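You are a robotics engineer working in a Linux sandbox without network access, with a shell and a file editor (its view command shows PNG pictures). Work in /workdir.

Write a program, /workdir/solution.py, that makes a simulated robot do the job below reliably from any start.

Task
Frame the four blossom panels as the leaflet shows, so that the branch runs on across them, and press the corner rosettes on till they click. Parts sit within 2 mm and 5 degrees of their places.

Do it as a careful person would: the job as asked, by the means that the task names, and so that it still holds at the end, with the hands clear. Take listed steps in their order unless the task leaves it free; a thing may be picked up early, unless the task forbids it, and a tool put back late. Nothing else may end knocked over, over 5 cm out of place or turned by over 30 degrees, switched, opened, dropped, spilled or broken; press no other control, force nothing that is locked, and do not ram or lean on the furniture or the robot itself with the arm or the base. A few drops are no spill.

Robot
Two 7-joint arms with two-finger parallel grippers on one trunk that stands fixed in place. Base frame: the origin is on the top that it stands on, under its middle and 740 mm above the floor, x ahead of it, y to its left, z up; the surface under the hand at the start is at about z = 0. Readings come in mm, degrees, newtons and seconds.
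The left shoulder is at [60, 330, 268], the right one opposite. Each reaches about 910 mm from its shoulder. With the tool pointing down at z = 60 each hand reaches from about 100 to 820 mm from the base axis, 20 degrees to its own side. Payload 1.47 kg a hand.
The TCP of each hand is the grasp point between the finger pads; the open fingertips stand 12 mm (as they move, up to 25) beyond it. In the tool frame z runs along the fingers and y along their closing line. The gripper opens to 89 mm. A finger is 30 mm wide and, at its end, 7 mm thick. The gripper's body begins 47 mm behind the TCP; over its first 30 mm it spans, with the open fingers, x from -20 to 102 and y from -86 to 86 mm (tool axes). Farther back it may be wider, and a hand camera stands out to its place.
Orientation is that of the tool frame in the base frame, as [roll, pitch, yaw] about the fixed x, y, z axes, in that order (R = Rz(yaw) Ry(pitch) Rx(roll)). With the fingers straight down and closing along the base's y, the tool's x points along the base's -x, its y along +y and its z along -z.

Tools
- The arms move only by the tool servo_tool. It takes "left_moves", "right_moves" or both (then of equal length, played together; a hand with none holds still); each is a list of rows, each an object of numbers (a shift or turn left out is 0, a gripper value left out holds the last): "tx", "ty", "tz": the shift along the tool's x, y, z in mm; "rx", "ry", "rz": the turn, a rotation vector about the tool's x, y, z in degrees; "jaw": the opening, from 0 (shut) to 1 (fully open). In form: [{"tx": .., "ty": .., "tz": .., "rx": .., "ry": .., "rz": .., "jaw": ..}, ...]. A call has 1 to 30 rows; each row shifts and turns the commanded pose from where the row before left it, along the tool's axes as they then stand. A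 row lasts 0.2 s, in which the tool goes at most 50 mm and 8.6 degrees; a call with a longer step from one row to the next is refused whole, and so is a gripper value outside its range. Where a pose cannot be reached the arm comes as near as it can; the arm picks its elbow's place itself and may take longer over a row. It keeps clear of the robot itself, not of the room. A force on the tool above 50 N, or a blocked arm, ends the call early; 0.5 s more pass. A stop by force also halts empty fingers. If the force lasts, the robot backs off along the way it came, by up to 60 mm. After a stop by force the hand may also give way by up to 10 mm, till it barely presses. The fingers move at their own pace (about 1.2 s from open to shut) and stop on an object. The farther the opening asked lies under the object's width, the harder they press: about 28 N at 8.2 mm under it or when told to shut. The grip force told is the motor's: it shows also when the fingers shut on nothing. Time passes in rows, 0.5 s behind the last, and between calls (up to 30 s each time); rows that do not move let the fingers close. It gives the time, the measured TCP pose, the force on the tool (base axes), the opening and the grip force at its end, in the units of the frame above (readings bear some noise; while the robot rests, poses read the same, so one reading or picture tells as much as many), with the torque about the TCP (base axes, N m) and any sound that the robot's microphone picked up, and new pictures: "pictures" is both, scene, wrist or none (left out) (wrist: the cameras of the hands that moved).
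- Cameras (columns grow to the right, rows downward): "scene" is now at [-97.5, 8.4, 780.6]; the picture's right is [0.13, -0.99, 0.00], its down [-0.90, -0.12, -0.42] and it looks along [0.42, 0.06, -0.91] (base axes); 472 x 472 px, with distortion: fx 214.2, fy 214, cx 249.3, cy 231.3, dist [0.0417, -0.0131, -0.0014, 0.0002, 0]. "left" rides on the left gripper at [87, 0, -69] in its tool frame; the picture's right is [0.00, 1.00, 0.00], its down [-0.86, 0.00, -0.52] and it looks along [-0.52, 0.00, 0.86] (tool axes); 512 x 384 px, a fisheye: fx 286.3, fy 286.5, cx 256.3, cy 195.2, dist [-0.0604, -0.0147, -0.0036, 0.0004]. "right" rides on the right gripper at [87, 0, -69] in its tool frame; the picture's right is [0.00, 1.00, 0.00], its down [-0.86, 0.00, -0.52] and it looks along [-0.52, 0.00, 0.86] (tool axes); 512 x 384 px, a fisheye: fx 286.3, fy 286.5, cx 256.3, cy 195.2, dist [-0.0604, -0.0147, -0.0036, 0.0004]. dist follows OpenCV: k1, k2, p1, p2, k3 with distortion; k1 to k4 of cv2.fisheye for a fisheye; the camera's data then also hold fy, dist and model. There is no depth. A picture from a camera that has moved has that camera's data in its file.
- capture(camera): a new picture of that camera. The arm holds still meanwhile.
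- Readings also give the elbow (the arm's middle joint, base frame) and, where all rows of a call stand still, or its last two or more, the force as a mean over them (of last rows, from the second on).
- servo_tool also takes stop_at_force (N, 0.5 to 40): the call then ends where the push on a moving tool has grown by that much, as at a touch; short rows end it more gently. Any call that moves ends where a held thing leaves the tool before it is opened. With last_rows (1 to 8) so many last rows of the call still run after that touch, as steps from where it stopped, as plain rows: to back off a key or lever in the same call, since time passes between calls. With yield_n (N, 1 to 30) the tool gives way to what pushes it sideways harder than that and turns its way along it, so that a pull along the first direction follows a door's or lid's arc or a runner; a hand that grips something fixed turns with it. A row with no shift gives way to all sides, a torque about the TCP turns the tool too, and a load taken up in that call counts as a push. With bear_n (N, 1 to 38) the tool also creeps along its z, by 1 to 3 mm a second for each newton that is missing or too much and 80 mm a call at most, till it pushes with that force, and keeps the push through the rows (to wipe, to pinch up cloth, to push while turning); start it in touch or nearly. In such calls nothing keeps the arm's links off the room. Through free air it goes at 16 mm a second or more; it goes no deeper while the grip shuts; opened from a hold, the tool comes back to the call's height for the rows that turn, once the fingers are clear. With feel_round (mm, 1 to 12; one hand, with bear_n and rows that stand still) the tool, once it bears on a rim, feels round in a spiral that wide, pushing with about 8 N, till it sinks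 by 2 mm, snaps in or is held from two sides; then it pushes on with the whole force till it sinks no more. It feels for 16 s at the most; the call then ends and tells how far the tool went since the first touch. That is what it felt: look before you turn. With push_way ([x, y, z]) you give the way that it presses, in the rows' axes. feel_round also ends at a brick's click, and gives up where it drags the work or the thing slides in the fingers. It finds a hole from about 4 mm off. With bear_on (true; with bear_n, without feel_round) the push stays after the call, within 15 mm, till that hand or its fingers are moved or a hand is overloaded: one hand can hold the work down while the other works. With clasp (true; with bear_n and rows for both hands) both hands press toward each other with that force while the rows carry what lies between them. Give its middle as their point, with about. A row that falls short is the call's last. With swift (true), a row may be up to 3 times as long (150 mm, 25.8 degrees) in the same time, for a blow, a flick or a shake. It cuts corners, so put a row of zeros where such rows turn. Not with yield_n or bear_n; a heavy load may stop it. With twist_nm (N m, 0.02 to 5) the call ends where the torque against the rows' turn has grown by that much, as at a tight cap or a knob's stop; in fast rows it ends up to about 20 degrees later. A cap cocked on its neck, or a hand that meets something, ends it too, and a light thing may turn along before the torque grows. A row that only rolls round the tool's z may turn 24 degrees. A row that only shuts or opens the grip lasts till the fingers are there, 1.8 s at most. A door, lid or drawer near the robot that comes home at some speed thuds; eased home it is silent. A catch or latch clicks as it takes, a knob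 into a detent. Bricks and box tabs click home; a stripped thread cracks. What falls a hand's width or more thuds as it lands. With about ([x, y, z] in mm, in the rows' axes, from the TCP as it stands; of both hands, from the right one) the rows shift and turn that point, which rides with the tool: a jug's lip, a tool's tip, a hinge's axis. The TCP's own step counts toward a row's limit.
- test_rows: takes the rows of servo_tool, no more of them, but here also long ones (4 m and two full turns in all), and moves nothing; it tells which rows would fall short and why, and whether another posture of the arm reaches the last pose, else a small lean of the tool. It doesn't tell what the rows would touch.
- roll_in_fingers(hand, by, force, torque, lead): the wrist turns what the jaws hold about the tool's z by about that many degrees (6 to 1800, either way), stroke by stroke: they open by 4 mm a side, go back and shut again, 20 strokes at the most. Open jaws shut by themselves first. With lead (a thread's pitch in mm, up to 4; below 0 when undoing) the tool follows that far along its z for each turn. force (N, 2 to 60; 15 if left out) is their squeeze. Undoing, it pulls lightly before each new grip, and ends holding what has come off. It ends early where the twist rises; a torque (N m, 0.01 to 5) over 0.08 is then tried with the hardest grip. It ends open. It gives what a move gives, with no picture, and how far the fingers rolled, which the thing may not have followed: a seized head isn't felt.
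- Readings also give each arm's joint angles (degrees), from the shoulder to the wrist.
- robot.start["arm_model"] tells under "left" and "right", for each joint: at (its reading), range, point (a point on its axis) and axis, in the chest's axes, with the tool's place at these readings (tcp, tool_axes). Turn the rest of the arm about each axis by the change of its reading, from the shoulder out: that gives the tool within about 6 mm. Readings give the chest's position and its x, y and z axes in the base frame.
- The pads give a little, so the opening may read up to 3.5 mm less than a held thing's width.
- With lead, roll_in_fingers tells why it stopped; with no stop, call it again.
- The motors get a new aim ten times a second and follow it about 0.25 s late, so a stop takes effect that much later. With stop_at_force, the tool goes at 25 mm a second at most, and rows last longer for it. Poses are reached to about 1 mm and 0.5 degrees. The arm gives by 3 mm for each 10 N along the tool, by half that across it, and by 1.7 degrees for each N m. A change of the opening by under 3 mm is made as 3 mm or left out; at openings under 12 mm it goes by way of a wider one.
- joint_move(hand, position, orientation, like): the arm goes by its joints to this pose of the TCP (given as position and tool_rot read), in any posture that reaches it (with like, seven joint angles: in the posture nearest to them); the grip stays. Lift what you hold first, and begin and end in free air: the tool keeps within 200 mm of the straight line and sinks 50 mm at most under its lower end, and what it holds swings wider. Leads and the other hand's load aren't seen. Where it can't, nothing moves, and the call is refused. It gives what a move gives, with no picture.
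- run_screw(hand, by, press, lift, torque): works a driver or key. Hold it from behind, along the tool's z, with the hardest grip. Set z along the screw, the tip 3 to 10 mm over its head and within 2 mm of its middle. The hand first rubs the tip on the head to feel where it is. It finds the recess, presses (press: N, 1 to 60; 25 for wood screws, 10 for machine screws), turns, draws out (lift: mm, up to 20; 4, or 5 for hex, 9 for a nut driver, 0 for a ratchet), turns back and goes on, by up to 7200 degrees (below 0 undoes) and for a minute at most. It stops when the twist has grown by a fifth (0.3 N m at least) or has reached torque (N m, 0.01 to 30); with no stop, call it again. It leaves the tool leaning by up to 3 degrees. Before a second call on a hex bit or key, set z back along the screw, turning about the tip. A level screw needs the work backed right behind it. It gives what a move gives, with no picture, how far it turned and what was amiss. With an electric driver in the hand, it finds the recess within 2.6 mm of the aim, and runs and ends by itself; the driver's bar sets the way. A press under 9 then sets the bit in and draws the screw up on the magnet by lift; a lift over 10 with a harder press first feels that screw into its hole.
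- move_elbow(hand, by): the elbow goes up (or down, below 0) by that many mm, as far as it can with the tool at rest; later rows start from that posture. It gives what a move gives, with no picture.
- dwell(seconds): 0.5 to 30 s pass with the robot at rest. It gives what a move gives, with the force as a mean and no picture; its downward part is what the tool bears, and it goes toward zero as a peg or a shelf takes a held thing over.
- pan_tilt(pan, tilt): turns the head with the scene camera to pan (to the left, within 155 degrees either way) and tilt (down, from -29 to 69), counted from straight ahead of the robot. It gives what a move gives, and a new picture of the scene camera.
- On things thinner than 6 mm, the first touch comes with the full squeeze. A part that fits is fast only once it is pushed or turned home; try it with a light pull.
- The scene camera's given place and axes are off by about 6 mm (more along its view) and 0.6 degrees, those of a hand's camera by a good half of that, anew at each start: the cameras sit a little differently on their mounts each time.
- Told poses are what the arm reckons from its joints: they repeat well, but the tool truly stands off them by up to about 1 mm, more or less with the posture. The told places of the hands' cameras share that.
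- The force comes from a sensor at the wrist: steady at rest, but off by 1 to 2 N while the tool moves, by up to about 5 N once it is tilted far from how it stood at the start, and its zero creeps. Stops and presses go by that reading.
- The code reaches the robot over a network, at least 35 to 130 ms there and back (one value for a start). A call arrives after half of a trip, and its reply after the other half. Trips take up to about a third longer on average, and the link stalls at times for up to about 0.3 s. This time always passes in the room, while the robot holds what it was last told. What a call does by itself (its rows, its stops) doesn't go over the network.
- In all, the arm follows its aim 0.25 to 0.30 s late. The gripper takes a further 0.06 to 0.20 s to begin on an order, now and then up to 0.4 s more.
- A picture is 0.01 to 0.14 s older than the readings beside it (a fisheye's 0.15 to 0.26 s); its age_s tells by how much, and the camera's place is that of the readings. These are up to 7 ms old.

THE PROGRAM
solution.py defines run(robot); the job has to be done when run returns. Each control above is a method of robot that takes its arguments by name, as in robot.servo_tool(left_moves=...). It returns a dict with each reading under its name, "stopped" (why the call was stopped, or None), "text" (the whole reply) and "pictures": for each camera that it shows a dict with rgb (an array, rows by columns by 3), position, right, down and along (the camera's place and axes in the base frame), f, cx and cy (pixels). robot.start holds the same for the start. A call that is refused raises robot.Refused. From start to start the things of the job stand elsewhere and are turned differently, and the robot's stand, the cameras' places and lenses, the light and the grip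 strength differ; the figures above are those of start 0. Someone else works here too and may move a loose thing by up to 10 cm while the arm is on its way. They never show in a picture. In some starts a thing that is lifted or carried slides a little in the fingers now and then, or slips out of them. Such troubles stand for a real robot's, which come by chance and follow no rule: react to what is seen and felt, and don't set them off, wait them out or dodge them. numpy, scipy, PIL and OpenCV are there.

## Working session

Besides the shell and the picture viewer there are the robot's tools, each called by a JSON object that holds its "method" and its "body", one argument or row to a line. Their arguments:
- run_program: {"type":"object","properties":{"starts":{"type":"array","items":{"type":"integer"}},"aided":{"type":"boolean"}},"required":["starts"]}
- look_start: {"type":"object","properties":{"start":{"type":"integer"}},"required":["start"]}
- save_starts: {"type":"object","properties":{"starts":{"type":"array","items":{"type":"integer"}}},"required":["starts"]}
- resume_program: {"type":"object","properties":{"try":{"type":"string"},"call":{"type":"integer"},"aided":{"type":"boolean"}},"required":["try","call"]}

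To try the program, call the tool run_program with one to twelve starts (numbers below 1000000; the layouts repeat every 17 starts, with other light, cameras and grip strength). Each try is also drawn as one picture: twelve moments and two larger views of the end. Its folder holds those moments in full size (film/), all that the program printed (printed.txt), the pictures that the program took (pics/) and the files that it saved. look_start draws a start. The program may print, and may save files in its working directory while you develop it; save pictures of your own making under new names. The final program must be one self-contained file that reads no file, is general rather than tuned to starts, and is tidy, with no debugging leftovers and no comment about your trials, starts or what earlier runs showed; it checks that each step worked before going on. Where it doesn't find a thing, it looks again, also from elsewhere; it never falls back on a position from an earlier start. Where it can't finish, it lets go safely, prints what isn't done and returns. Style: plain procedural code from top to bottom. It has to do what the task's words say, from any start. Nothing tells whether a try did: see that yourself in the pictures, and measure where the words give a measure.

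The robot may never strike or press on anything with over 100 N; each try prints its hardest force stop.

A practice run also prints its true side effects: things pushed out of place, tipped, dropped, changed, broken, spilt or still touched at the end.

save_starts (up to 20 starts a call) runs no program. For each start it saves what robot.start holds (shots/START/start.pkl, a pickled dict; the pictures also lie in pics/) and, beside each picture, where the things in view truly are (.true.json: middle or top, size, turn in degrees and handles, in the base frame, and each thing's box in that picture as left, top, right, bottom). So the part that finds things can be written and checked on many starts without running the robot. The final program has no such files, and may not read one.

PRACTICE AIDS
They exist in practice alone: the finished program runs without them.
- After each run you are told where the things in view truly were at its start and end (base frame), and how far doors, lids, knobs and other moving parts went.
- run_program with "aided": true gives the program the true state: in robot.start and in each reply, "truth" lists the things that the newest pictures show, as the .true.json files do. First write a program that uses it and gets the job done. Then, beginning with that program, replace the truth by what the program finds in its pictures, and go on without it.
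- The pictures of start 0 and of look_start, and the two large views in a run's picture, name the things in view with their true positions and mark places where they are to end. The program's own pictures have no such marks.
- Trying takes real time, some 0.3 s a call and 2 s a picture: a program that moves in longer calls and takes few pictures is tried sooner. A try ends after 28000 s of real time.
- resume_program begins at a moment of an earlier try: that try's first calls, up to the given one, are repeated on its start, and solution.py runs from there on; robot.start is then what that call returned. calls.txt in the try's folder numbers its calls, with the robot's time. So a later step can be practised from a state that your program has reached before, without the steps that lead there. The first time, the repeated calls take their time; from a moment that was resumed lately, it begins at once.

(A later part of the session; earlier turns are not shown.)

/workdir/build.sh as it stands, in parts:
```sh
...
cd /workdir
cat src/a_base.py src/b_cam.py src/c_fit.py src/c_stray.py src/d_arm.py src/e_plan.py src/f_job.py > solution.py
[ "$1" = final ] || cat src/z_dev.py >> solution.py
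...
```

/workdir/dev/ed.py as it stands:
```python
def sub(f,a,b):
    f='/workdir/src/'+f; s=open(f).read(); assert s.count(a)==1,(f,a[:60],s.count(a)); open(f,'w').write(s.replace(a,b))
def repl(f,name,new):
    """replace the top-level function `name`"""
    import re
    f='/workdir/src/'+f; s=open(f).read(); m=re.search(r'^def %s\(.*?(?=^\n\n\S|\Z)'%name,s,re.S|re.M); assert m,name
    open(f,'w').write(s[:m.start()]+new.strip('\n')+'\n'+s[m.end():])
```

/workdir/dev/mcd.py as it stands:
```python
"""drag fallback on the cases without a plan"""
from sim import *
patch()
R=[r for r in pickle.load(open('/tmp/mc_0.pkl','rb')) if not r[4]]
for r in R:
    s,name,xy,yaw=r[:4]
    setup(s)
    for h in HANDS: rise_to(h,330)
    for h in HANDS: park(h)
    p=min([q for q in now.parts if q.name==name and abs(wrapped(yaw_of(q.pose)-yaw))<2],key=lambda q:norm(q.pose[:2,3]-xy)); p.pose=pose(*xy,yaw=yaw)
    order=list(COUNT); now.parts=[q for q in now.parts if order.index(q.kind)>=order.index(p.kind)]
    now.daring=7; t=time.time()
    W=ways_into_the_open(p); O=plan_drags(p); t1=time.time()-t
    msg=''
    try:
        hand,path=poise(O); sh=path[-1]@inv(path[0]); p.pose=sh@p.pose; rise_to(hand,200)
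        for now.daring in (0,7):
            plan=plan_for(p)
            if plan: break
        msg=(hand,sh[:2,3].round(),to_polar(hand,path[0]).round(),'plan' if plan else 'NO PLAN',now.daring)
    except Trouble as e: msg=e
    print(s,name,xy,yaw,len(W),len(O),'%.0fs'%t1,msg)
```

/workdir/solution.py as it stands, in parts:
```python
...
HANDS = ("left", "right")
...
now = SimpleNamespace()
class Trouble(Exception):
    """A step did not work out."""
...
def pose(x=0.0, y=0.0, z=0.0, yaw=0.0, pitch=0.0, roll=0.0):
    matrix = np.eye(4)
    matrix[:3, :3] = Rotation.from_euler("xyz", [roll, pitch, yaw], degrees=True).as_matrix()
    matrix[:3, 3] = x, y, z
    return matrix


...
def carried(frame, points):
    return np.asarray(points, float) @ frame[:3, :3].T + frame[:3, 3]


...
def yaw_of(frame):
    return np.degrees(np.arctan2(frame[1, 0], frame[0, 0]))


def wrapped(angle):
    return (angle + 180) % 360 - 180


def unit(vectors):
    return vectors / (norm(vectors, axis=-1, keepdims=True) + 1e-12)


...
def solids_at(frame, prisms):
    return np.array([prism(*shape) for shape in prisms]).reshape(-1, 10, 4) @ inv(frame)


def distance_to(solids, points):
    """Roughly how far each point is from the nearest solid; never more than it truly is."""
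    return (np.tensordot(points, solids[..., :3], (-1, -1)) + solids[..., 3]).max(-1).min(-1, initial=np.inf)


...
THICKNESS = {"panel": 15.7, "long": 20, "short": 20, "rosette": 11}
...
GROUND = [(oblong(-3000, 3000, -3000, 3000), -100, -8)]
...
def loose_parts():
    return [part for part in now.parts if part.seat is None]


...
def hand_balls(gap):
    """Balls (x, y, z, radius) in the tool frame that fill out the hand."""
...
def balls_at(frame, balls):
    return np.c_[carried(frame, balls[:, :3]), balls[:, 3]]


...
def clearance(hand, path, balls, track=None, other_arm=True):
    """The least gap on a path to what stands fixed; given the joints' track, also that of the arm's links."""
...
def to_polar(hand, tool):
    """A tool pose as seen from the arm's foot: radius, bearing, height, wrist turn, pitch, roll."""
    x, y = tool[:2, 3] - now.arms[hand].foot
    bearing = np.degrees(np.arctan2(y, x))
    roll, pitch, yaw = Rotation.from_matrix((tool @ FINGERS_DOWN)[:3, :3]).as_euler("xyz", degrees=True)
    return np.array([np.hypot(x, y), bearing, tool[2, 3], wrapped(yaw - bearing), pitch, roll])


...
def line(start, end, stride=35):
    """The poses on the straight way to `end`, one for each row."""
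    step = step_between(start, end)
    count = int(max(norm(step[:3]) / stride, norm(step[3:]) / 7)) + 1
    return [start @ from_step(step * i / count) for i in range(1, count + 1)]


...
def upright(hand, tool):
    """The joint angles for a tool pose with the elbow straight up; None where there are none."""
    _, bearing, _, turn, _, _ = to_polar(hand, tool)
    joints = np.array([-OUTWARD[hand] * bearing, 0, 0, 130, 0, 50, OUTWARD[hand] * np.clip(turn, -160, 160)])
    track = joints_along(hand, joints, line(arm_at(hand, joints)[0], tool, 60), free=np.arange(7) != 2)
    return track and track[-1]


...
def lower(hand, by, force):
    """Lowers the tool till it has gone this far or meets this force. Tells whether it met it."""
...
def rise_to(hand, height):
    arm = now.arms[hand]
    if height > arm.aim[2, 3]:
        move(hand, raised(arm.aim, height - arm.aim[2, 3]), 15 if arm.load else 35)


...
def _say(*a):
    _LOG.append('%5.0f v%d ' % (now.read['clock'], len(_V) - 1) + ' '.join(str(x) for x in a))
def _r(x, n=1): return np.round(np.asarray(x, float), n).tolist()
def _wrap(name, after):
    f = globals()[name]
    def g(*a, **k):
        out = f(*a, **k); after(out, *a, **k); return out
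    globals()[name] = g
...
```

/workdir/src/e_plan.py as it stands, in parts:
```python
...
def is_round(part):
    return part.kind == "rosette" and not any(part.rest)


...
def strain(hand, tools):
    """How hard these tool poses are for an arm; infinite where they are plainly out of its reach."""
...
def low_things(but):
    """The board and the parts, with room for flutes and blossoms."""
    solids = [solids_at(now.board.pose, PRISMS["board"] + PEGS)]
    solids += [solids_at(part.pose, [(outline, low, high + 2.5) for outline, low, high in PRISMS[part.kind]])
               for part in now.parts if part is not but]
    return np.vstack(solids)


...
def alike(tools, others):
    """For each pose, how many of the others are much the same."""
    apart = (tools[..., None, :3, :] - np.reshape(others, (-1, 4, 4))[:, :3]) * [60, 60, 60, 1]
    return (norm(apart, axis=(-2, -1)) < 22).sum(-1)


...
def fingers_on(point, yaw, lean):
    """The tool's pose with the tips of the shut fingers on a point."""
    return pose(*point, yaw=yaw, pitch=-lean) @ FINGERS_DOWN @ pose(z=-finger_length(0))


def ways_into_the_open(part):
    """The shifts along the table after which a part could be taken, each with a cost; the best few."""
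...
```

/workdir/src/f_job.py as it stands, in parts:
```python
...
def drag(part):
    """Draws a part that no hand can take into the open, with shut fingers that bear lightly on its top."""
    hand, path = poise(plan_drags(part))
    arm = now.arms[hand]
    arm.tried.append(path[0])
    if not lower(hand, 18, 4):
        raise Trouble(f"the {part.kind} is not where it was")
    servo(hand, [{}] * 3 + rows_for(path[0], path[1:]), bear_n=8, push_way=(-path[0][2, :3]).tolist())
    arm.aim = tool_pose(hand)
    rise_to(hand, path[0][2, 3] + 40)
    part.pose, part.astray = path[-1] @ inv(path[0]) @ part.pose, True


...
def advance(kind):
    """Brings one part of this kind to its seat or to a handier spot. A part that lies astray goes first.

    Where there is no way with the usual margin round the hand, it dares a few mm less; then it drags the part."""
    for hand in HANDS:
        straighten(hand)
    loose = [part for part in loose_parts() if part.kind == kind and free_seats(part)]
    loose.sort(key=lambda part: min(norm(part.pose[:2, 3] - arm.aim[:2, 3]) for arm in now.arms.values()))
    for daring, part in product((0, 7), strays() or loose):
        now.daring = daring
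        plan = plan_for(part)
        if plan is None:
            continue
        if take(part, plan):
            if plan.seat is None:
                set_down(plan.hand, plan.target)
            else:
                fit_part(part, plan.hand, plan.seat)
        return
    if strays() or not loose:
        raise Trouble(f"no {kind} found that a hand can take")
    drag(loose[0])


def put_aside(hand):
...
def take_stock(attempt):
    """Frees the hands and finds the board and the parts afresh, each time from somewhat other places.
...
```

```bash
cd /workdir && export PYTHONPATH=dev:$PYTHONPATH OMP_NUM_THREADS=1 && python3 - <<'EOF'
from ed import *
sub('f_job.py','''    rise_to(hand, path[0][2, 3] + 40)
    part.pose, part.astray = path[-1] @ inv(path[0]) @ part.pose, True
''','''    rise_to(hand, path[0][2, 3] + 40)
''')
sub('f_job.py','''    drag(loose[0])
''','''    drag(loose[0])
    take_stock(0)
''')
EOF
cat > dev/dragtest.py <<'EOF'
_pd = plan_drags
_LEAN = [0]
def plan_drags(part):
    o = _pd(part)
    w = [x for x in o if abs(np.degrees(np.arccos(min(1, -x[2][0][2, 2]))) - _LEAN[0]) < 2]
    return w or o
_po = poise
def poise(o):
    h, p = _po(o); _say('POISE', h, _r(to_polar(h, p[0]), 0), _r((p[-1] - p[0])[:3, 3])); return h, p
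_wrap('servo', lambda o, h, rows, **k: 'bear_n' in k and _say('BEAR', now.read['text'][:600].replace('\n', ' ')))
def advance(kind):
    for k, lean in (('panel', 0), ('long', 20), ('short', 40), ('rosette', 0), ('rosette', 32), ('rosette', 55), ('panel', 32)):
        _LEAN[0] = lean
        part = [p for p in loose_parts() if p.kind == k][0]
        before = part.pose
        try: drag(part)
        except Trouble: pass
        take_stock(0)
        after = min([p for p in loose_parts() if p.kind == k], key=lambda p: norm((p.pose - before)[:2, 3]) + 500 * (p.name != part.name))
        _say('DRAGGED', part.name, lean, _r(before[:2, 3]), _r((after.pose - before)[:2, 3]), _r(wrapped(yaw_of(after.pose) - yaw_of(before))))
    raise SystemError('enough')
EOF
./build.sh && cat dev/dragtest.py >> solution.py
```

```text
(no output)
```

{"method": "run_program", "body": {
  "starts": [14,5]
}}

```text
start 14: the program ran to its end; ended at 603 s after 364 calls; force stops 0; side effects: none; picture: runs/050_start14/film.png
truly, at the start (base frame, mm): frame back board middle [357.0, 242.0, 20.0], turned 116.0 degrees; white blossom panel middle [211.0, -124.0, 9.0], turned -158.0 degrees; pink blossom panel middle [245.0, 39.0, 9.0], turned -139.0 degrees; red blossom panel middle [377.0, -127.0, 9.0], turned 31.0 degrees; blue blossom panel middle [76.0, 140.0, 9.0], turned -23.0 degrees; long gilt moulding middle [578.0, 284.0, 10.0], turned -50.0 degrees; short gilt moulding middle [761.0, 499.0, 10.0], turned -73.0 degrees; long gilt moulding middle [558.0, 400.0, 10.0], turned 142.0 degrees; short gilt moulding middle [700.0, 376.0, 10.0], turned -57.0 degrees; corner rosette middle [302.0, -291.0, 8.0], turned 56.0 degrees; corner rosette middle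 [45.0, -125.0, 8.0], turned 105.0 degrees; corner rosette middle [76.0, -53.0, 8.0], turned -77.0 degrees; corner rosette middle [137.0, -2.0, 8.0], turned 173.0 degrees; leaflet middle [650.0, -13.0, 133.0], turned -135.0 degrees
truly, at the end (base frame, mm): frame back board middle [357.0, 242.0, 20.0], turned 116.0 degrees; white blossom panel middle [211.0, -124.0, 9.0], turned -158.0 degrees; pink blossom panel middle [245.0, 39.0, 9.0], turned -139.0 degrees; red blossom panel middle [379.0, -191.0, 9.0], turned 31.0 degrees; blue blossom panel middle [76.0, 140.0, 9.0], turned -23.0 degrees; long gilt moulding middle [578.0, 284.0, 10.0], turned -50.0 degrees; short gilt moulding middle [761.0, 499.0, 10.0], turned -73.0 degrees; long gilt moulding middle [541.0, 432.0, 10.0], turned 142.0 degrees; short gilt moulding middle [702.0, 411.0, 10.0], turned -57.0 degrees; corner rosette middle [302.0, -291.0, 8.0], turned 56.0 degrees; corner rosette middle [73.0, -131.0, 8.0], turned 105.0 degrees; corner rosette middle [77.0, -55.0, 8.0], turned -77.0 degrees; corner rosette middle [137.0, -2.0, 8.0], turned 173.0 degrees
Traceback (most recent call last):
  File "solution.py", line 1927, in run
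    try: _run(robot)
         ~~~~^^^^^^^
  File "solution.py", line 1856, in run
    advance(unfinished()[0])
    ~~~~~~~^^^^^^^^^^^^^^^^^
  File "solution.py", line 1952, in advance
    raise SystemError('enough')
SystemError: enough

  603 v61 END cpu 74 {'panel': 0, 'long': 0, 'short': 0, 'rosette': 0}

start 5: the program ran to its end; ended at 753 s after 466 calls; force stops 0; side effects: none; picture: runs/050_start5/film.png
truly, at the start (base frame, mm): frame back board middle [365.0, 200.0, 20.0], turned -175.0 degrees; white blossom panel middle [615.0, -208.0, 9.0], turned 96.0 degrees; pink blossom panel middle [285.0, -39.0, 9.0], turned -160.0 degrees; red blossom panel middle [534.0, -98.0, 9.0], turned 94.0 degrees; blue blossom panel middle [487.0, -381.0, 9.0], turned 95.0 degrees; long gilt moulding middle [406.0, 528.0, 10.0], turned -6.0 degrees; short gilt moulding middle [366.0, 425.0, 10.0], turned -2.0 degrees; long gilt moulding middle [356.0, 360.0, 10.0], turned -2.0 degrees; short gilt moulding middle [397.0, 469.0, 10.0], turned 0.0 degrees; corner rosette middle [203.0, -300.0, 8.0], turned 91.0 degrees; corner rosette middle [340.0, -227.0, 8.0], turned 11.0 degrees; corner rosette middle [207.0, -119.0, 8.0], turned 35.0 degrees; corner rosette middle [229.0, -186.0, 8.0], turned 45.0 degrees; leaflet middle [666.0, 169.0, 133.0], turned -90.0 degrees
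truly, at the end (base frame, mm): frame back board middle [365.0, 200.0, 20.0], turned -175.0 degrees; white blossom panel middle [615.0, -208.0, 9.0], turned 96.0 degrees; pink blossom panel middle [285.0, -39.0, 9.0], turned -160.0 degrees; red blossom panel middle [529.0, -115.0, 9.0], turned 94.0 degrees; blue blossom panel middle [487.0, -381.0, 9.0], turned 95.0 degrees; long gilt moulding middle [408.0, 604.0, 10.0], turned -13.0 degrees; short gilt moulding middle [366.0, 425.0, 10.0], turned -2.0 degrees; long gilt moulding middle [356.0, 360.0, 10.0], turned -2.0 degrees; short gilt moulding middle [330.0, 508.0, 10.0], turned 1.0 degrees; corner rosette middle [203.0, -300.0, 8.0], turned 91.0 degrees; corner rosette middle [340.0, -227.0, 8.0], turned 11.0 degrees; corner rosette middle [185.0, -104.0, 8.0], turned 32.0 degrees; corner rosette middle [229.0, -186.0, 8.0], turned 45.0 degrees
Traceback (most recent call last):
  File "solution.py", line 1927, in run
    try: _run(robot)
         ~~~~^^^^^^^
  File "solution.py", line 1856, in run
    advance(unfinished()[0])
    ~~~~~~~^^^^^^^^^^^^^^^^^
  File "solution.py", line 1952, in advance
    raise SystemError('enough')
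SystemError: enough

  753 v85 END cpu 80 {'panel': 0, 'long': 0, 'short': 0, 'rosette': 0}
```

```bash
cd /workdir && for s in 14 5; do grep -E "POISE|BEAR|DRAGGED|TROUBLE|lower|!!" runs/050_start$s/log.txt | cut -c1-420; echo; done
```

```text
  115 v12 POISE right [376.0, 33.0, 41.0, 27.0, 0.0, -0.0] [-20.0, -34.6, 0.0]
  118 v12   lower 18.0 True [377.2, -127.4, 42.7] F [-0.2, 0.3, 1.6] 
  120 v12 BEAR clock: 120.0 left_position: [152.8, 583.7, 329.7] left_tool_rot: [-179.8, 0.1, 70.3] left_ft_force: [-0.2, -0.2, 0.3] left_wrist_torque: [0.03, -0.02, 0.0] left_finger_gap: 88.8 left_grasp_force: 0.1 left_joint angles: [-67.8, -41.0, -1.3, 135.1, -1.0, 86.1, 1.6] left_elbow: [1.0, 189.0, 523.9] right_position: [360.2, -160.1, 42.2] right_tool_rot: [179.6, -0.4, 60.1] right_ft_force: [1.2, 2.6, 7.4] rig
  164 v19 DRAGGED red 0 [377.2, -127.8] [-18.9, -33.8] -0.3
  183 v19 POISE left [508.0, 8.0, 49.0, -38.0, -20.0, -0.0] [-20.0, 34.6, -0.0]
  186 v19   lower 18.0 True [563.9, 398.0, 47.7] F [-0.1, -0.3, 0.9] 
  188 v19 BEAR clock: 188.5 left_position: [546.8, 429.8, 47.5] left_tool_rot: [-179.8, -20.3, -30.3] left_ft_force: [2.0, -2.9, 7.6] left_wrist_torque: [-0.05, 0.01, 0.02] left_finger_gap: 0.0 left_grasp_force: 21.1 left_joint angles: [-17.7, 17.1, 5.1, 133.1, 40.2, 19.0, -80.4] left_elbow: [190.7, 366.9, 533.0] right_position: [320.3, -330.0, 330.1] right_tool_rot: [179.9, 0.1, -0.2] right_ft_force: [0.1, 0.3, 0.1]
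  232 v26 DRAGGED long 20 [558.8, 400.3] [-17.7, 31.7] 0.6
  257 v26 POISE left [638.0, 4.0, 49.0, 26.0, -40.0, -0.0] [0.0, 40.0, -0.0]
  260 v26   lower 18.0 True [696.9, 374.9, 47.9] F [0.4, 0.0, 1.0] 
  262 v26 BEAR clock: 262.5 left_position: [699.1, 410.0, 48.1] left_tool_rot: [179.5, -40.2, 30.0] left_ft_force: [0.1, -3.6, 8.4] left_wrist_torque: [-0.06, 0.04, 0.02] left_finger_gap: 0.0 left_grasp_force: 20.4 left_joint angles: [-3.1, 36.2, -6.9, 106.1, -89.6, 9.9, 108.8] left_elbow: [274.9, 348.0, 474.0] right_position: [320.1, -329.5, 330.1] right_tool_rot: [179.9, 0.0, -0.1] right_ft_force: [0.0, -0.3, 0.0] 
  309 v33 DRAGGED short 40 [700.2, 376.7] [2.6, 34.1] 0.4
  331 v33 POISE left [379.0, -88.0, 40.0, 28.0, 20.0, -0.0] [20.0, -34.6, 0.0]
  334 v33   lower 18.0 True [72.2, -49.8, 43.2] F [0.5, -0.5, 0.9] 
  336 v33 BEAR clock: 336.1 left_position: [92.7, -83.7, 31.4] left_tool_rot: [179.7, 20.1, -60.0] left_ft_force: [0.3, -0.1, 0.3] left_wrist_torque: [0.0, 0.04, 0.02] left_finger_gap: 0.0 left_grasp_force: 21.9 left_joint angles: [29.9, 35.9, 54.6, 121.6, -24.1, 58.3, 40.4] left_elbow: [208.9, 195.0, 488.1] right_position: [320.7, -329.4, 330.8] right_tool_rot: [179.8, -0.1, 0.1] right_ft_force: [0.0, -0.4, 0.6] rig
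  382 v40 DRAGGED rosette 0 [75.0, -54.0] [-0.3, -0.3] -13.0
  405 v40 POISE left [385.0, -88.0, 41.0, 58.0, 32.0, -0.0] [40.0, -69.3, 0.0]
  408 v40   lower 18.0 True [74.9, -54.6, 43.9] F [0.3, -0.2, 1.1] 
  411 v40 BEAR clock: 411.1 left_position: [113.4, -122.8, 28.6] left_tool_rot: [-179.8, 32.2, -30.0] left_ft_force: [-1.9, 3.4, 6.8] left_wrist_torque: [0.1, 0.04, 0.0] left_finger_gap: 0.0 left_grasp_force: 15.0 left_joint angles: [31.6, 44.1, 47.5, 108.8, -9.4, 62.8, 52.4] left_elbow: [235.0, 177.1, 453.8] right_position: [320.5, -329.7, 330.3] right_tool_rot: [179.8, -0.1, 0.1] right_ft_force: [0.1, 0.0, 0.6] rig
  456 v47 DRAGGED rosette 32 [74.8, -54.3] [0.8, -1.4] 3.6
  487 v47 POISE left [450.0, -91.0, 38.0, -59.0, -55.0, -0.0] [34.6, -20.0, -0.0]
  489 v47   lower 18.0 True [53.4, -120.1, 41.4] F [0.0, -0.4, 0.7] 
  491 v47 BEAR clock: 491.2 left_position: [87.5, -141.2, 37.5] left_tool_rot: [-180.0, -55.3, -150.2] left_ft_force: [-2.0, -1.0, 5.0] left_wrist_torque: [0.05, 0.09, -0.05] left_finger_gap: 0.0 left_grasp_force: 17.6 left_joint angles: [56.8, 25.7, 10.6, 130.0, 76.6, 52.3, -149.1] left_elbow: [147.0, 178.9, 510.0] right_position: [320.3, -330.0, 330.5] right_tool_rot: [179.9, 0.0, -0.1] right_ft_force: [-0.2, 0.0, 
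  532 v54 DRAGGED rosette 55 [44.0, -125.4] [28.1, -6.5] -21.2
  552 v54 POISE right [342.0, 30.0, 45.0, 60.0, 32.0, -0.0] [20.0, -34.6, 0.0]
  555 v54   lower 18.0 True [358.4, -161.6, 44.5] F [-0.3, 0.0, 0.7] 
  557 v54 BEAR clock: 557.1 left_position: [152.8, 583.5, 330.4] left_tool_rot: [179.9, -0.1, 70.0] left_ft_force: [0.1, -0.4, 0.3] left_wrist_torque: [0.06, 0.04, 0.01] left_finger_gap: 88.8 left_grasp_force: 0.0 left_joint angles: [-68.1, -41.2, -1.3, 135.1, -0.8, 86.0, 1.0] left_elbow: [1.8, 187.9, 522.9] right_position: [379.4, -192.6, 44.4] right_tool_rot: [179.9, 31.6, 90.1] right_ft_force: [-2.1, 3.3, 8.4] rig
  603 v61 DRAGGED red 32 [358.1, -161.5] [20.8, -31.4] -0.1

  151 v15 POISE right [528.0, 26.0, 41.0, -26.0, 0.0, -0.0] [34.6, -20.0, 0.0]
  154 v15   lower 18.0 True [535.3, -98.2, 42.9] F [0.2, 0.0, 0.9] 
  156 v15 BEAR clock: 156.1 left_position: [152.4, 583.6, 330.0] left_tool_rot: [-179.8, 0.1, 69.9] left_ft_force: [-0.3, 0.2, 0.3] left_wrist_torque: [-0.04, -0.02, 0.0] left_finger_gap: 88.8 left_grasp_force: 0.0 left_joint angles: [-67.7, -41.0, -1.4, 135.0, -1.1, 86.1, 1.2] left_elbow: [1.2, 189.0, 523.1] right_position: [570.0, -115.8, 42.7] right_tool_rot: [-179.8, -0.5, 0.3] right_ft_force: [-2.2, 1.5, 7.8] ri
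  213 v25 DRAGGED red 0 [534.8, -98.0] [32.3, -17.4] -0.2
  233 v25 POISE left [392.0, 30.0, 49.0, 0.0, 20.0, -0.0] [0.0, 80.0, 0.0]
  236 v25   lower 18.0 True [400.3, 524.6, 47.5] F [-0.3, 0.1, 0.5] 
  239 v25 BEAR clock: 239.0 left_position: [402.0, 603.6, 47.4] left_tool_rot: [179.8, 20.0, 29.7] left_ft_force: [-1.5, -3.7, 9.7] left_wrist_torque: [-0.06, -0.08, 0.01] left_finger_gap: 0.0 left_grasp_force: 22.7 left_joint angles: [-33.3, 24.2, -4.4, 115.1, -0.9, 60.6, -7.5] left_elbow: [198.0, 426.0, 514.0] right_position: [152.0, -583.9, 330.1] right_tool_rot: [180.0, 0.0, -70.0] right_ft_force: [0.0, 0.1, 0.2]
  299 v35 DRAGGED long 20 [405.6, 527.5] [3.0, 75.9] -7.4
  325 v35 POISE left [362.0, 22.0, 49.0, 68.0, -40.0, -0.0] [-69.3, 40.0, 0.0]
  328 v35   lower 18.0 True [396.7, 463.7, 47.8] F [-0.2, 0.3, 0.9] 
  331 v35 BEAR clock: 331.2 left_position: [328.8, 503.3, 47.7] left_tool_rot: [179.6, -39.9, 90.3] left_ft_force: [0.6, -1.5, 8.4] left_wrist_torque: [-0.1, 0.02, -0.03] left_finger_gap: 0.0 left_grasp_force: 22.5 left_joint angles: [-7.8, -4.2, -7.8, 161.8, -78.6, 39.6, 145.2] left_elbow: [89.1, 341.1, 564.0] right_position: [152.6, -583.5, 330.1] right_tool_rot: [-179.9, -0.2, -70.1] right_ft_force: [0.1, 0.0, 0.1
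  398 v45 DRAGGED short 40 [396.6, 468.4] [-30.7, -44.1] -2.6
  428 v45 POISE left [472.0, -72.0, 36.0, 12.0, 0.0, -0.0] [-80.0, 0.0, 0.0]
  430 v45   lower 18.0 True [206.0, -119.7, 39.3] F [-0.2, 0.4, 1.0] 
  434 v45 BEAR clock: 433.6 left_position: [129.4, -120.9, 24.5] left_tool_rot: [-179.9, -0.3, -60.1] left_ft_force: [5.1, 0.9, 9.9] left_wrist_torque: [0.03, -0.06, -0.06] left_finger_gap: 0.0 left_grasp_force: 22.7 left_joint angles: [75.9, 18.4, 5.2, 131.8, -3.6, 29.6, 23.9] left_elbow: [90.1, 191.0, 528.9] right_position: [152.3, -583.8, 330.6] right_tool_rot: [-179.9, -0.2, -70.2] right_ft_force: [0.2, 0.1, 0.2]
  489 v55 DRAGGED rosette 0 [206.2, -119.3] [-9.8, -0.5] 7.9
  518 v55 POISE right [251.0, 57.0, 41.0, 3.0, 32.0, -0.0] [-34.6, 20.0, 0.0]
  521 v55   lower 18.0 True [196.1, -119.6, 43.5] F [-0.2, 0.0, 0.6] 
  523 v55 BEAR clock: 523.0 left_position: [152.1, 583.0, 330.6] left_tool_rot: [-179.9, 0.0, 70.0] left_ft_force: [-0.3, 0.5, 0.3] left_wrist_torque: [-0.08, -0.06, 0.01] left_finger_gap: 88.8 left_grasp_force: 0.1 left_joint angles: [-67.9, -41.2, -1.4, 135.0, -1.0, 86.2, 1.1] left_elbow: [1.1, 188.0, 523.0] right_position: [160.8, -99.3, 36.0] right_tool_rot: [-179.9, 33.1, 60.0] right_ft_force: [-0.3, 0.0, 0.0] r
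  584 v65 DRAGGED rosette 32 [196.4, -119.7] [-2.1, 0.6] -1.0
  610 v65 POISE left [461.0, -72.0, 38.0, -48.0, -55.0, -0.0] [-34.6, 20.0, 0.0]
  612 v65   lower 18.0 True [199.9, -109.9, 41.3] F [-0.5, 0.3, 0.8] 
  614 v65 BEAR clock: 614.3 left_position: [164.7, -89.1, 34.3] left_tool_rot: [-179.9, -55.0, -120.1] left_ft_force: [-0.4, 0.3, 0.0] left_wrist_torque: [0.07, -0.03, 0.1] left_finger_gap: 0.0 left_grasp_force: 21.4 left_joint angles: [40.6, 16.8, 18.2, 145.7, 103.9, 43.5, -160.0] left_elbow: [150.1, 231.0, 533.9] right_position: [152.7, -584.2, 330.1] right_tool_rot: [180.0, -0.1, -70.0] right_ft_force: [0.1, -0.1,
  668 v75 DRAGGED rosette 55 [194.3, -119.2] [-9.9, 13.3] -2.7
  692 v75 POISE right [551.0, 23.0, 45.0, 97.0, 32.0, -0.0] [-40.0, 0.0, 0.0]
  695 v75   lower 18.0 True [567.5, -115.5, 44.5] F [-0.1, 0.1, 0.4] 
  697 v75 BEAR clock: 696.9 left_position: [152.4, 584.1, 330.4] left_tool_rot: [180.0, 0.0, 70.0] left_ft_force: [-0.2, 0.5, 0.5] left_wrist_torque: [-0.07, -0.03, 0.0] left_finger_gap: 88.3 left_grasp_force: 0.1 left_joint angles: [-67.9, -41.0, -1.4, 135.0, -1.0, 86.0, 1.2] left_elbow: [1.0, 189.0, 524.1] right_position: [530.4, -114.7, 44.5] right_tool_rot: [179.4, 32.0, 119.7] right_ft_force: [2.4, -0.1, 7.2] ri
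  753 v85 DRAGGED red 32 [567.2, -115.7] [-37.2, 1.3] 0.1
```

```bash
cd /workdir && export PYTHONPATH=dev:$PYTHONPATH OMP_NUM_THREADS=1 && python3 - <<'EOF'
from ed import *
repl('e_plan.py','plan_drags','''def plan_drags(part):
    """Ways in which shut fingers on a part's top could draw it into the open, as (cost, hand, path).

    They would slide off a rosette's jewel, so there they are set behind it."""
    things, options = np.vstack([low_things(part), solids_at(pose(z=12), GROUND)]), []
    top, leans = carried(part.pose, (0, 0, THICKNESS[part.kind] + 1)), (0, 20, -20, -32, 40, 55)
    for (cost, shift), hand, lean, yaw in product(ways_into_the_open(part), HANDS, leans, range(0, 360, 30)):
        tool = fingers_on(top - 11 * is_round(part) * unit(shift[:3, 3]), yaw, lean) @ pose(15 * np.sign(lean))
        path = [tool] + line(tool, shift @ tool, 8)
        cost += strain(hand, tool) + abs(lean) / 10 + alike(tool, now.arms[hand].tried)
        balls = np.vstack([balls_at(on_way, hand_balls(0)) for on_way in path])
        if (np.isfinite(cost) and (distance_to(things, balls[:, :3]) > balls[:, 3]).all()
                and clearance(hand, path, hand_balls(0)) > 4 and upright(hand, tool) is not None):
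            options.append((cost, hand, path))
    return options
''')
sub('f_job.py','''    if not lower(hand, 18, 4):
        raise Trouble(f"the {part.kind} is not where it was")
''','''    lower(hand, 18, 4)
''')
EOF
sed -i "s/(('panel', 0), ('long', 20), ('short', 40), ('rosette', 0), ('rosette', 32), ('rosette', 55), ('panel', 32))/(('rosette', 0), ('rosette', 32), ('rosette', 55), ('rosette', 40), ('rosette', 20))/" dev/dragtest.py
./build.sh && python3 dev/mcd.py | grep rosette; cat dev/dragtest.py >> solution.py
```

```text
1 rosette [79.0, -1.0] -94 6 56 4s ('left', array([ 0., 80.]), array([342., -87.,  41.,  87.,  32.,  -0.]), 'plan', 0)
6 rosette [150.0, -313.0] 16 6 24 3s ('left', array([ 69., -40.]), array([642., -83.,  41., 113.,  32.,  -0.]), 'plan', 0)
10 rosette [465.0, -281.0] 112 6 0 2s no way to get the fingertips there
13 rosette [75.0, -15.0] 7 6 26 4s ('left', array([ -0., -80.]), array([335., -87.,  40., -93., -40.,  -0.]), 'plan', 0)
```

{"method": "run_program", "body": {
  "starts": [14,5]
}}

```text
start 14: the program ran to its end; ended at 350 s after 205 calls; force stops 0; side effects: none; picture: runs/051_start14/film.png
truly, at the start (base frame, mm): frame back board middle [357.0, 242.0, 20.0], turned 116.0 degrees; white blossom panel middle [211.0, -124.0, 9.0], turned -158.0 degrees; pink blossom panel middle [245.0, 39.0, 9.0], turned -139.0 degrees; red blossom panel middle [377.0, -127.0, 9.0], turned 31.0 degrees; blue blossom panel middle [76.0, 140.0, 9.0], turned -23.0 degrees; long gilt moulding middle [578.0, 284.0, 10.0], turned -50.0 degrees; short gilt moulding middle [761.0, 499.0, 10.0], turned -73.0 degrees; long gilt moulding middle [558.0, 400.0, 10.0], turned 142.0 degrees; short gilt moulding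 middle [700.0, 376.0, 10.0], turned -57.0 degrees; corner rosette middle [302.0, -291.0, 8.0], turned 56.0 degrees; corner rosette middle [45.0, -125.0, 8.0], turned 105.0 degrees; corner rosette middle [76.0, -53.0, 8.0], turned -77.0 degrees; corner rosette middle [137.0, -2.0, 8.0], turned 173.0 degrees; leaflet middle [650.0, -13.0, 133.0], turned -135.0 degrees
truly, at the end (base frame, mm): frame back board middle [357.0, 242.0, 20.0], turned 116.0 degrees; white blossom panel middle [211.0, -124.0, 9.0], turned -158.0 degrees; pink blossom panel middle [245.0, 39.0, 9.0], turned -139.0 degrees; red blossom panel middle [377.0, -127.0, 9.0], turned 31.0 degrees; blue blossom panel middle [76.0, 140.0, 9.0], turned -23.0 degrees; long gilt moulding middle [578.0, 284.0, 10.0], turned -50.0 degrees; short gilt moulding middle [761.0, 499.0, 10.0], turned -73.0 degrees; long gilt moulding middle [558.0, 400.0, 10.0], turned 142.0 degrees; short gilt moulding middle [700.0, 376.0, 10.0], turned -57.0 degrees; corner rosette middle [302.0, -291.0, 8.0], turned 56.0 degrees; corner rosette middle [45.0, -125.0, 8.0], turned 105.0 degrees; corner rosette middle [-10.0, -106.0, 8.0], turned -82.0 degrees; corner rosette middle [163.0, 3.0, 8.0], turned 172.0 degrees
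Traceback (most recent call last):
  File "solution.py", line 1928, in run
    try: _run(robot)
         ~~~~^^^^^^^
  File "solution.py", line 1857, in run
    advance(unfinished()[0])
    ~~~~~~~^^^^^^^^^^^^^^^^^
  File "solution.py", line 1953, in advance
    raise SystemError('enough')
SystemError: enough

  349 v26 END cpu 66 {'panel': 0, 'long': 0, 'short': 0, 'rosette': 0}

start 5: the program ran to its end; ended at 566 s after 360 calls; force stops 0; side effects: none; picture: runs/051_start5/film.png
truly, at the start (base frame, mm): frame back board middle [365.0, 200.0, 20.0], turned -175.0 degrees; white blossom panel middle [615.0, -208.0, 9.0], turned 96.0 degrees; pink blossom panel middle [285.0, -39.0, 9.0], turned -160.0 degrees; red blossom panel middle [534.0, -98.0, 9.0], turned 94.0 degrees; blue blossom panel middle [487.0, -381.0, 9.0], turned 95.0 degrees; long gilt moulding middle [406.0, 528.0, 10.0], turned -6.0 degrees; short gilt moulding middle [366.0, 425.0, 10.0], turned -2.0 degrees; long gilt moulding middle [356.0, 360.0, 10.0], turned -2.0 degrees; short gilt moulding middle [397.0, 469.0, 10.0], turned 0.0 degrees; corner rosette middle [203.0, -300.0, 8.0], turned 91.0 degrees; corner rosette middle [340.0, -227.0, 8.0], turned 11.0 degrees; corner rosette middle [207.0, -119.0, 8.0], turned 35.0 degrees; corner rosette middle [229.0, -186.0, 8.0], turned 45.0 degrees; leaflet middle [666.0, 169.0, 133.0], turned -90.0 degrees
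truly, at the end (base frame, mm): frame back board middle [365.0, 200.0, 20.0], turned -175.0 degrees; white blossom panel middle [615.0, -208.0, 9.0], turned 96.0 degrees; pink blossom panel middle [285.0, -39.0, 9.0], turned -160.0 degrees; red blossom panel middle [534.0, -98.0, 9.0], turned 94.0 degrees; blue blossom panel middle [487.0, -381.0, 9.0], turned 95.0 degrees; long gilt moulding middle [406.0, 528.0, 10.0], turned -6.0 degrees; short gilt moulding middle [366.0, 425.0, 10.0], turned -2.0 degrees; long gilt moulding middle [356.0, 360.0, 10.0], turned -2.0 degrees; short gilt moulding middle [397.0, 469.0, 10.0], turned 0.0 degrees; corner rosette middle [203.0, -300.0, 8.0], turned 91.0 degrees; corner rosette middle [340.0, -227.0, 8.0], turned 11.0 degrees; corner rosette middle [165.0, -116.0, 8.0], turned 43.0 degrees; corner rosette middle [229.0, -186.0, 8.0], turned 45.0 degrees
Traceback (most recent call last):
  File "solution.py", line 1928, in run
    try: _run(robot)
         ~~~~^^^^^^^
  File "solution.py", line 1857, in run
    advance(unfinished()[0])
    ~~~~~~~^^^^^^^^^^^^^^^^^
  File "solution.py", line 1953, in advance
    raise SystemError('enough')
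SystemError: enough

  566 v65 END cpu 63 {'panel': 0, 'long': 0, 'short': 0, 'rosette': 0}
```

```bash
cd /workdir && for s in 14 5; do grep -E "POISE|DRAGGED|TROUBLE|!!|parts" runs/051_start$s/log.txt | cut -c1-520 | sed -E "s/\('(long|short|white|pink|red|blue)[^)]*\), //g"; echo; done
```

```text
   91 v12 parts [('rosette', 76.0, -54.0, -0.0, -150), ('rosette', 45.0, -125.0, -0.0, -128), ('rosette', 137.0, -2.0, -0.0, -141), ('rosette', 302.0, -292.0, -0.0, -149)]
  108 v12 POISE left [380.0, -86.0, 41.0, 56.0, 32.0, -0.0] [-69.3, -40.0, -0.0]
  157 v19 parts [('rosette', 30.0, -69.0, -0.0, -134), ('rosette', 44.0, -125.0, -0.0, -123), ('rosette', 136.0, -2.0, -0.0, -144), ('rosette', 302.0, -292.0, -0.0, -148)]
  157 v19 DRAGGED rosette 0 [75.6, -54.0] [-45.5, -15.4] 16.2
  180 v19 POISE left [389.0, -93.0, 40.0, -27.0, 20.0, -0.0] [-69.3, -40.0, 0.0]
  206 v21 parts [('rosette', 136.0, -2.0, 0.0, -155), ('rosette', -10.0, -107.0, -0.0, -147), ('rosette', 43.0, -125.0, -0.0, -140)]
  206 v21 DRAGGED rosette 32 [30.1, -69.4] [-40.0, -37.5] -12.6
  235 v21 POISE right [323.0, 75.0, 39.0, 75.0, -55.0, -0.0] [0.0, 40.0, 0.0]
  256 v23 parts [('rosette', 44.0, -126.0, -0.0, -151), ('rosette', 129.0, 21.0, -0.0, -153), ('rosette', -10.0, -105.0, -0.0, -136)]
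  256 v23 DRAGGED rosette 55 [136.2, -2.1] [-7.3, 22.9] 2.5
  296 v23 TROUBLE no way to get the fingertips there
  313 v25 parts [('rosette', 129.0, 21.0, 0.0, -113), ('rosette', -10.0, -107.0, -0.0, -153), ('rosette', 43.0, -126.0, -0.0, -138)]
  313 v25 DRAGGED rosette 40 [44.2, -126.4] [-0.8, 0.4] 13.0
  328 v25 POISE right [356.0, 81.0, 40.0, -21.0, 20.0, -0.0] [34.6, -20.0, -0.0]
  349 v26 parts [('rosette', 162.0, 2.0, -0.0, -149), ('rosette', -11.0, -106.0, 0.0, -125), ('rosette', 43.0, -126.0, -0.0, -138), ('rosette', 81.0, 106.0, 0.0, -138)]
  349 v26 DRAGGED rosette 20 [129.2, 20.8] [32.6, -18.5] -36.1

  120 v15 parts [('rosette', 206.0, -119.0, -0.0, -77), ('rosette', 338.0, -228.0, 0.0, -76), ('rosette', 228.0, -186.0, 0.0, -70), ('rosette', 202.0, -300.0, 0.0, -82)]
  142 v15 POISE left [476.0, -71.0, 36.0, 11.0, 0.0, -0.0] [-80.0, 0.0, 0.0]
  206 v25 parts [('rosette', 145.0, -153.0, -0.0, -92), ('rosette', 339.0, -228.0, 0.0, -78), ('rosette', 229.0, -187.0, -0.0, -102), ('rosette', 202.0, -300.0, 0.0, -85)]
  206 v25 DRAGGED rosette 0 [205.8, -119.4] [-60.7, -33.3] -15.3
  238 v25 POISE left [497.0, -79.0, 40.0, 79.0, 32.0, -0.0] [-69.3, 40.0, 0.0]
  298 v35 parts [('rosette', 70.0, -100.0, -0.0, -74), ('rosette', 339.0, -228.0, 0.0, -95), ('rosette', 228.0, -187.0, -0.0, -84), ('rosette', 202.0, -300.0, 0.0, -80)]
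  298 v35 DRAGGED rosette 32 [145.1, -152.7] [83.3, -34.0] 8.0
  328 v35 POISE left [425.0, -89.0, 38.0, -61.0, -55.0, -0.0] [80.0, 0.0, 0.0]
  388 v45 parts [('rosette', 134.0, -78.0, -0.0, -85), ('rosette', 229.0, -187.0, 0.0, -107), ('rosette', 339.0, -227.0, 0.0, -104), ('rosette', 203.0, -300.0, 0.0, -83)]
  388 v45 DRAGGED rosette 55 [70.4, -100.3] [64.0, 22.7] -11.1
  418 v45 POISE left [411.0, -81.0, 40.0, -69.0, -40.0, -0.0] [40.0, -0.0, 0.0]
  474 v55 parts [('rosette', 164.0, -71.0, 0.0, -84), ('rosette', 338.0, -228.0, 0.0, -104), ('rosette', 229.0, -186.0, 0.0, -99), ('rosette', 202.0, -300.0, -0.0, -86)]
  474 v55 DRAGGED rosette 40 [134.4, -77.6] [29.6, 7.0] 0.5
  503 v55 POISE left [398.0, -75.0, 40.0, -15.0, 20.0, 0.0] [0.0, -40.0, -0.0]
  566 v65 parts [('rosette', 165.0, -117.0, -0.0, -90), ('rosette', 339.0, -228.0, 0.0, -105), ('rosette', 229.0, -186.0, -0.0, -110), ('rosette', 202.0, -300.0, 0.0, -85)]
  566 v65 DRAGGED rosette 20 [164.0, -70.6] [0.7, -46.2] -5.8
```

```bash
cd /workdir && sed -n '/180 v19 POISE/,/206 v21 parts/p' runs/051_start14/log.txt | cut -c1-700 | head -50
```

```text
  180 v19 POISE left [389.0, -93.0, 40.0, -27.0, 20.0, -0.0] [-69.3, -40.0, 0.0]
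  183 v19   lower 18.0 True [42.5, -59.3, 39.9] F [0.0, -0.3, 1.6] 
  186 v19 BEAR clock: 186.0 left_position: [-28.0, -98.7, 38.8] left_tool_rot: [179.9, 20.1, -120.2] left_ft_force: [-1.0, 0.9, 4.7] left_wrist_torque: [-0.02, 0.01, 0.01] left_finger_gap: 0.0 left_grasp_force: 17.5 left_joint angles: [56.4, 38.5, 53.1, 113.8, -36.7, 68.5, 10.0] left_elbow: [139.9, 134.1, 477.9] right_position: [319.9, -330.0, 330.0] right_tool_rot: [-180.0, 0.1, 0.0] right_ft_force: [0.3, 0.0, 0.5] right_wrist_torque: [0.0, 0.05, 0.01] right_finger_gap: 88.8 right_grasp_force: 0.0 right_joint angles: [-6.0, -43.3, 4.0, 136.2, 2.7, 87.1, -3.2] right_elbow: [-100.9, -308.9, 517.2] left joints
  190 v19   elbow left 53 32 58 112 -30 74 6 -> 53 32 58 112 -30 74 6 [0.1, -1.3, 0.9, 0.1, 0.0, -0.1] 
  190 v19   no travel left [400.0, -70.0, 330.0, -90.0, -28.0, -0.0]
  190 v19   elbow left 53 32 58 112 -30 74 6 -> 53 32 58 112 -30 74 6 [0.1, -1.3, 0.9, 0.1, 0.0, -0.1] 
  190 v19   elbow left 53 32 58 112 -30 74 6 -> 53 32 58 112 -30 74 6 [0.1, -1.3, 0.9, 0.1, 0.0, -0.1] 
  190 v19   no travel left [270.0, -70.0, 330.0, -90.0, -28.0, -0.0]
  190 v19   elbow left 53 32 58 112 -30 74 6 -> 53 32 58 112 -30 74 6 [0.1, -1.3, 0.9, 0.1, 0.0, -0.1] 
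  190 v19   elbow left 53 32 58 112 -30 74 6 -> 53 32 58 112 -30 74 6 [0.1, -1.3, 0.9, 0.1, 0.0, -0.1] 
  190 v19   no travel left [400.0, -35.0, 330.0, -90.0, -28.0, -0.0]
  190 v19   elbow left 53 32 58 112 -30 74 6 -> 53 32 58 112 -30 74 6 [0.1, -1.3, 0.9, 0.1, 0.0, -0.1] 
  190 v19   elbow left 53 32 58 112 -30 74 6 -> 53 32 58 112 -30 74 6 [0.1, -1.3, 0.9, 0.1, 0.0, -0.1] 
  190 v19   no travel left [270.0, -35.0, 330.0, -90.0, -28.0, -0.0]
  190 v19   elbow left 53 32 58 112 -30 74 6 -> 53 32 58 112 -30 74 6 [0.1, -1.3, 0.9, 0.1, 0.0, -0.1] 
  190 v19   elbow left 53 32 58 112 -30 74 6 -> 53 32 58 112 -30 74 6 [0.1, -1.3, 0.9, 0.1, 0.0, -0.1] 
  190 v19   no travel left [400.0, 0.0, 330.0, -90.0, -28.0, -0.0]
  190 v19   elbow left 53 32 58 112 -30 74 6 -> 53 32 58 112 -30 74 6 [0.1, -1.3, 0.9, 0.1, 0.0, -0.1] 
  190 v19   elbow left 53 32 58 112 -30 74 6 -> 53 32 58 112 -30 74 6 [0.1, -1.3, 0.9, 0.1, 0.0, -0.1] 
  190 v19   TEST ['left_moves'] 21 left hand would fall short: row 1, 2, 3, 4, 5 (row 1: the arm would meet the other arm; short by 29.0 mm and 2.0 degrees; another posture of the arm reaches the last pose)
  190 v19   no travel left [270.0, 0.0, 330.0, -90.0, -28.0, -0.0]
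  190 v19   elbow left 53 32 58 112 -30 74 6 -> 53 32 58 112 -30 74 6 [0.1, -1.3, 0.9, 0.1, 0.0, -0.1] 
  190 v19   elbow left 53 32 58 112 -30 74 6 -> 53 32 58 112 -30 74 6 [0.1, -1.3, 0.9, 0.1, 0.0, -0.1] 
  190 v19   no travel left [400.0, 35.0, 330.0, -90.0, -28.0, -0.0]
  190 v19   elbow left 53 32 58 112 -30 74 6 -> 53 32 58 112 -30 74 6 [0.1, -1.3, 0.9, 0.1, 0.0, -0.1] 
  190 v19   elbow left 53 32 58 112 -30 74 6 -> 53 32 58 112 -30 74 6 [0.1, -1.3, 0.9, 0.1, 0.0, -0.1] 
  190 v19   no travel left [270.0, 35.0, 330.0, -90.0, -28.0, -0.0]
  190 v19   elbow left 53 32 58 112 -30 74 6 -> 53 32 58 112 -30 74 6 [0.1, -1.3, 0.9, 0.1, 0.0, -0.1] 
  190 v19   elbow left 53 32 58 112 -30 74 6 -> 53 32 58 112 -30 74 6 [0.1, -1.3, 0.9, 0.1, 0.0, -0.1] 
  190 v19   no travel left [400.0, 70.0, 330.0, -90.0, -28.0, -0.0]
  190 v19   elbow left 53 32 58 112 -30 74 6 -> 53 32 58 112 -30 74 6 [0.1, -1.3, 0.9, 0.1, 0.0, -0.1] 
  190 v19   elbow left 53 32 58 112 -30 74 6 -> 53 32 58 112 -30 74 6 [0.1, -1.3, 0.9, 0.1, 0.0, -0.1] 
  190 v19   no travel left [270.0, 70.0, 330.0, -90.0, -28.0, -0.0]
  190 v19   elbow left 53 32 58 112 -30 74 6 -> 53 32 58 112 -30 74 6 [0.1, -1.3, 0.9, 0.1, 0.0, -0.1] 
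  190 v19   elbow left 53 32 58 112 -30 74 6 -> 53 32 58 112 -30 74 6 [0.1, -1.3, 0.9, 0.1, 0.0, -0.1] 
  190 v19   no travel left [270.0, 70.0, 330.0, 0.0, 0.0, -0.0]
  190 v19   elbow left 53 32 58 112 -30 74 6 -> 53 32 58 112 -30 74 6 [0.1, -1.3, 0.9, 0.1, 0.0, -0.1] 
  190 v19   elbow left 53 32 58 112 -30 74 6 -> 53 32 58 112 -30 74 6 [0.1, -1.3, 0.9, 0.1, 0.0, -0.1] 
  190 v19   no travel left [260.0, 40.0, 330.0, 0.0, 0.0, -0.0]
  190 v19   elbow left 53 32 58 112 -30 74 6 -> 53 32 58 112 -30 74 6 [0.1, -1.3, 0.9, 0.1, 0.0, -0.1] 
  190 v19   elbow left 53 32 58 112 -30 74 6 -> 53 32 58 112 -30 74 6 [0.1, -1.3, 0.9, 0.1, 0.0, -0.1] 
  190 v19   no travel left [260.0, 15.0, 330.0, 0.0, 0.0, -0.0]
  190 v19   elbow left 53 32 58 112 -30 74 6 -> 53 32 58 112 -30 74 6 [0.1, -1.3, 0.9, 0.1, 0.0, -0.1] 
  190 v19   elbow left 53 32 58 112 -30 74 6 -> 53 32 58 112 -30 74 6 [0.1, -1.3, 0.9, 0.1, 0.0, -0.1] 
  190 v19   no travel left [260.0, 0.0, 330.0, 0.0, 0.0, -0.0]
  190 v19   elbow left 53 32 58 112 -30 74 6 -> 53 32 58 112 -30 74 6 [0.1, -1.3, 0.9, 0.1, 0.0, -0.1] 
  190 v19   elbow left 53 32 58 112 -30 74 6 -> 53 32 58 112 -30 74 6 [0.1, -1.3, 0.9, 0.1, 0.0, -0.1] 
  190 v19   TEST ['left_moves'] 18 left hand would fall short: row 1, 2, 3, 4, 5, 6, 7, 8, 9, 10, 11, 12, 13, 14, 15, 16, 17, 18 (row 1: the arm would meet the other arm; short by 33.0 mm and 5.0 degrees; another posture of the arm reaches the last pose)
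  190 v19   no travel left [260.0, -20.0, 330.0, 0.0, 0.0, -0.0]
  190 v19   elbow left 53 32 58 112 -30 74 6 -> 53 32 58 112 -30 74 6 [0.1, -1.3, 0.9, 0.1, 0.0, -0.1] 
```

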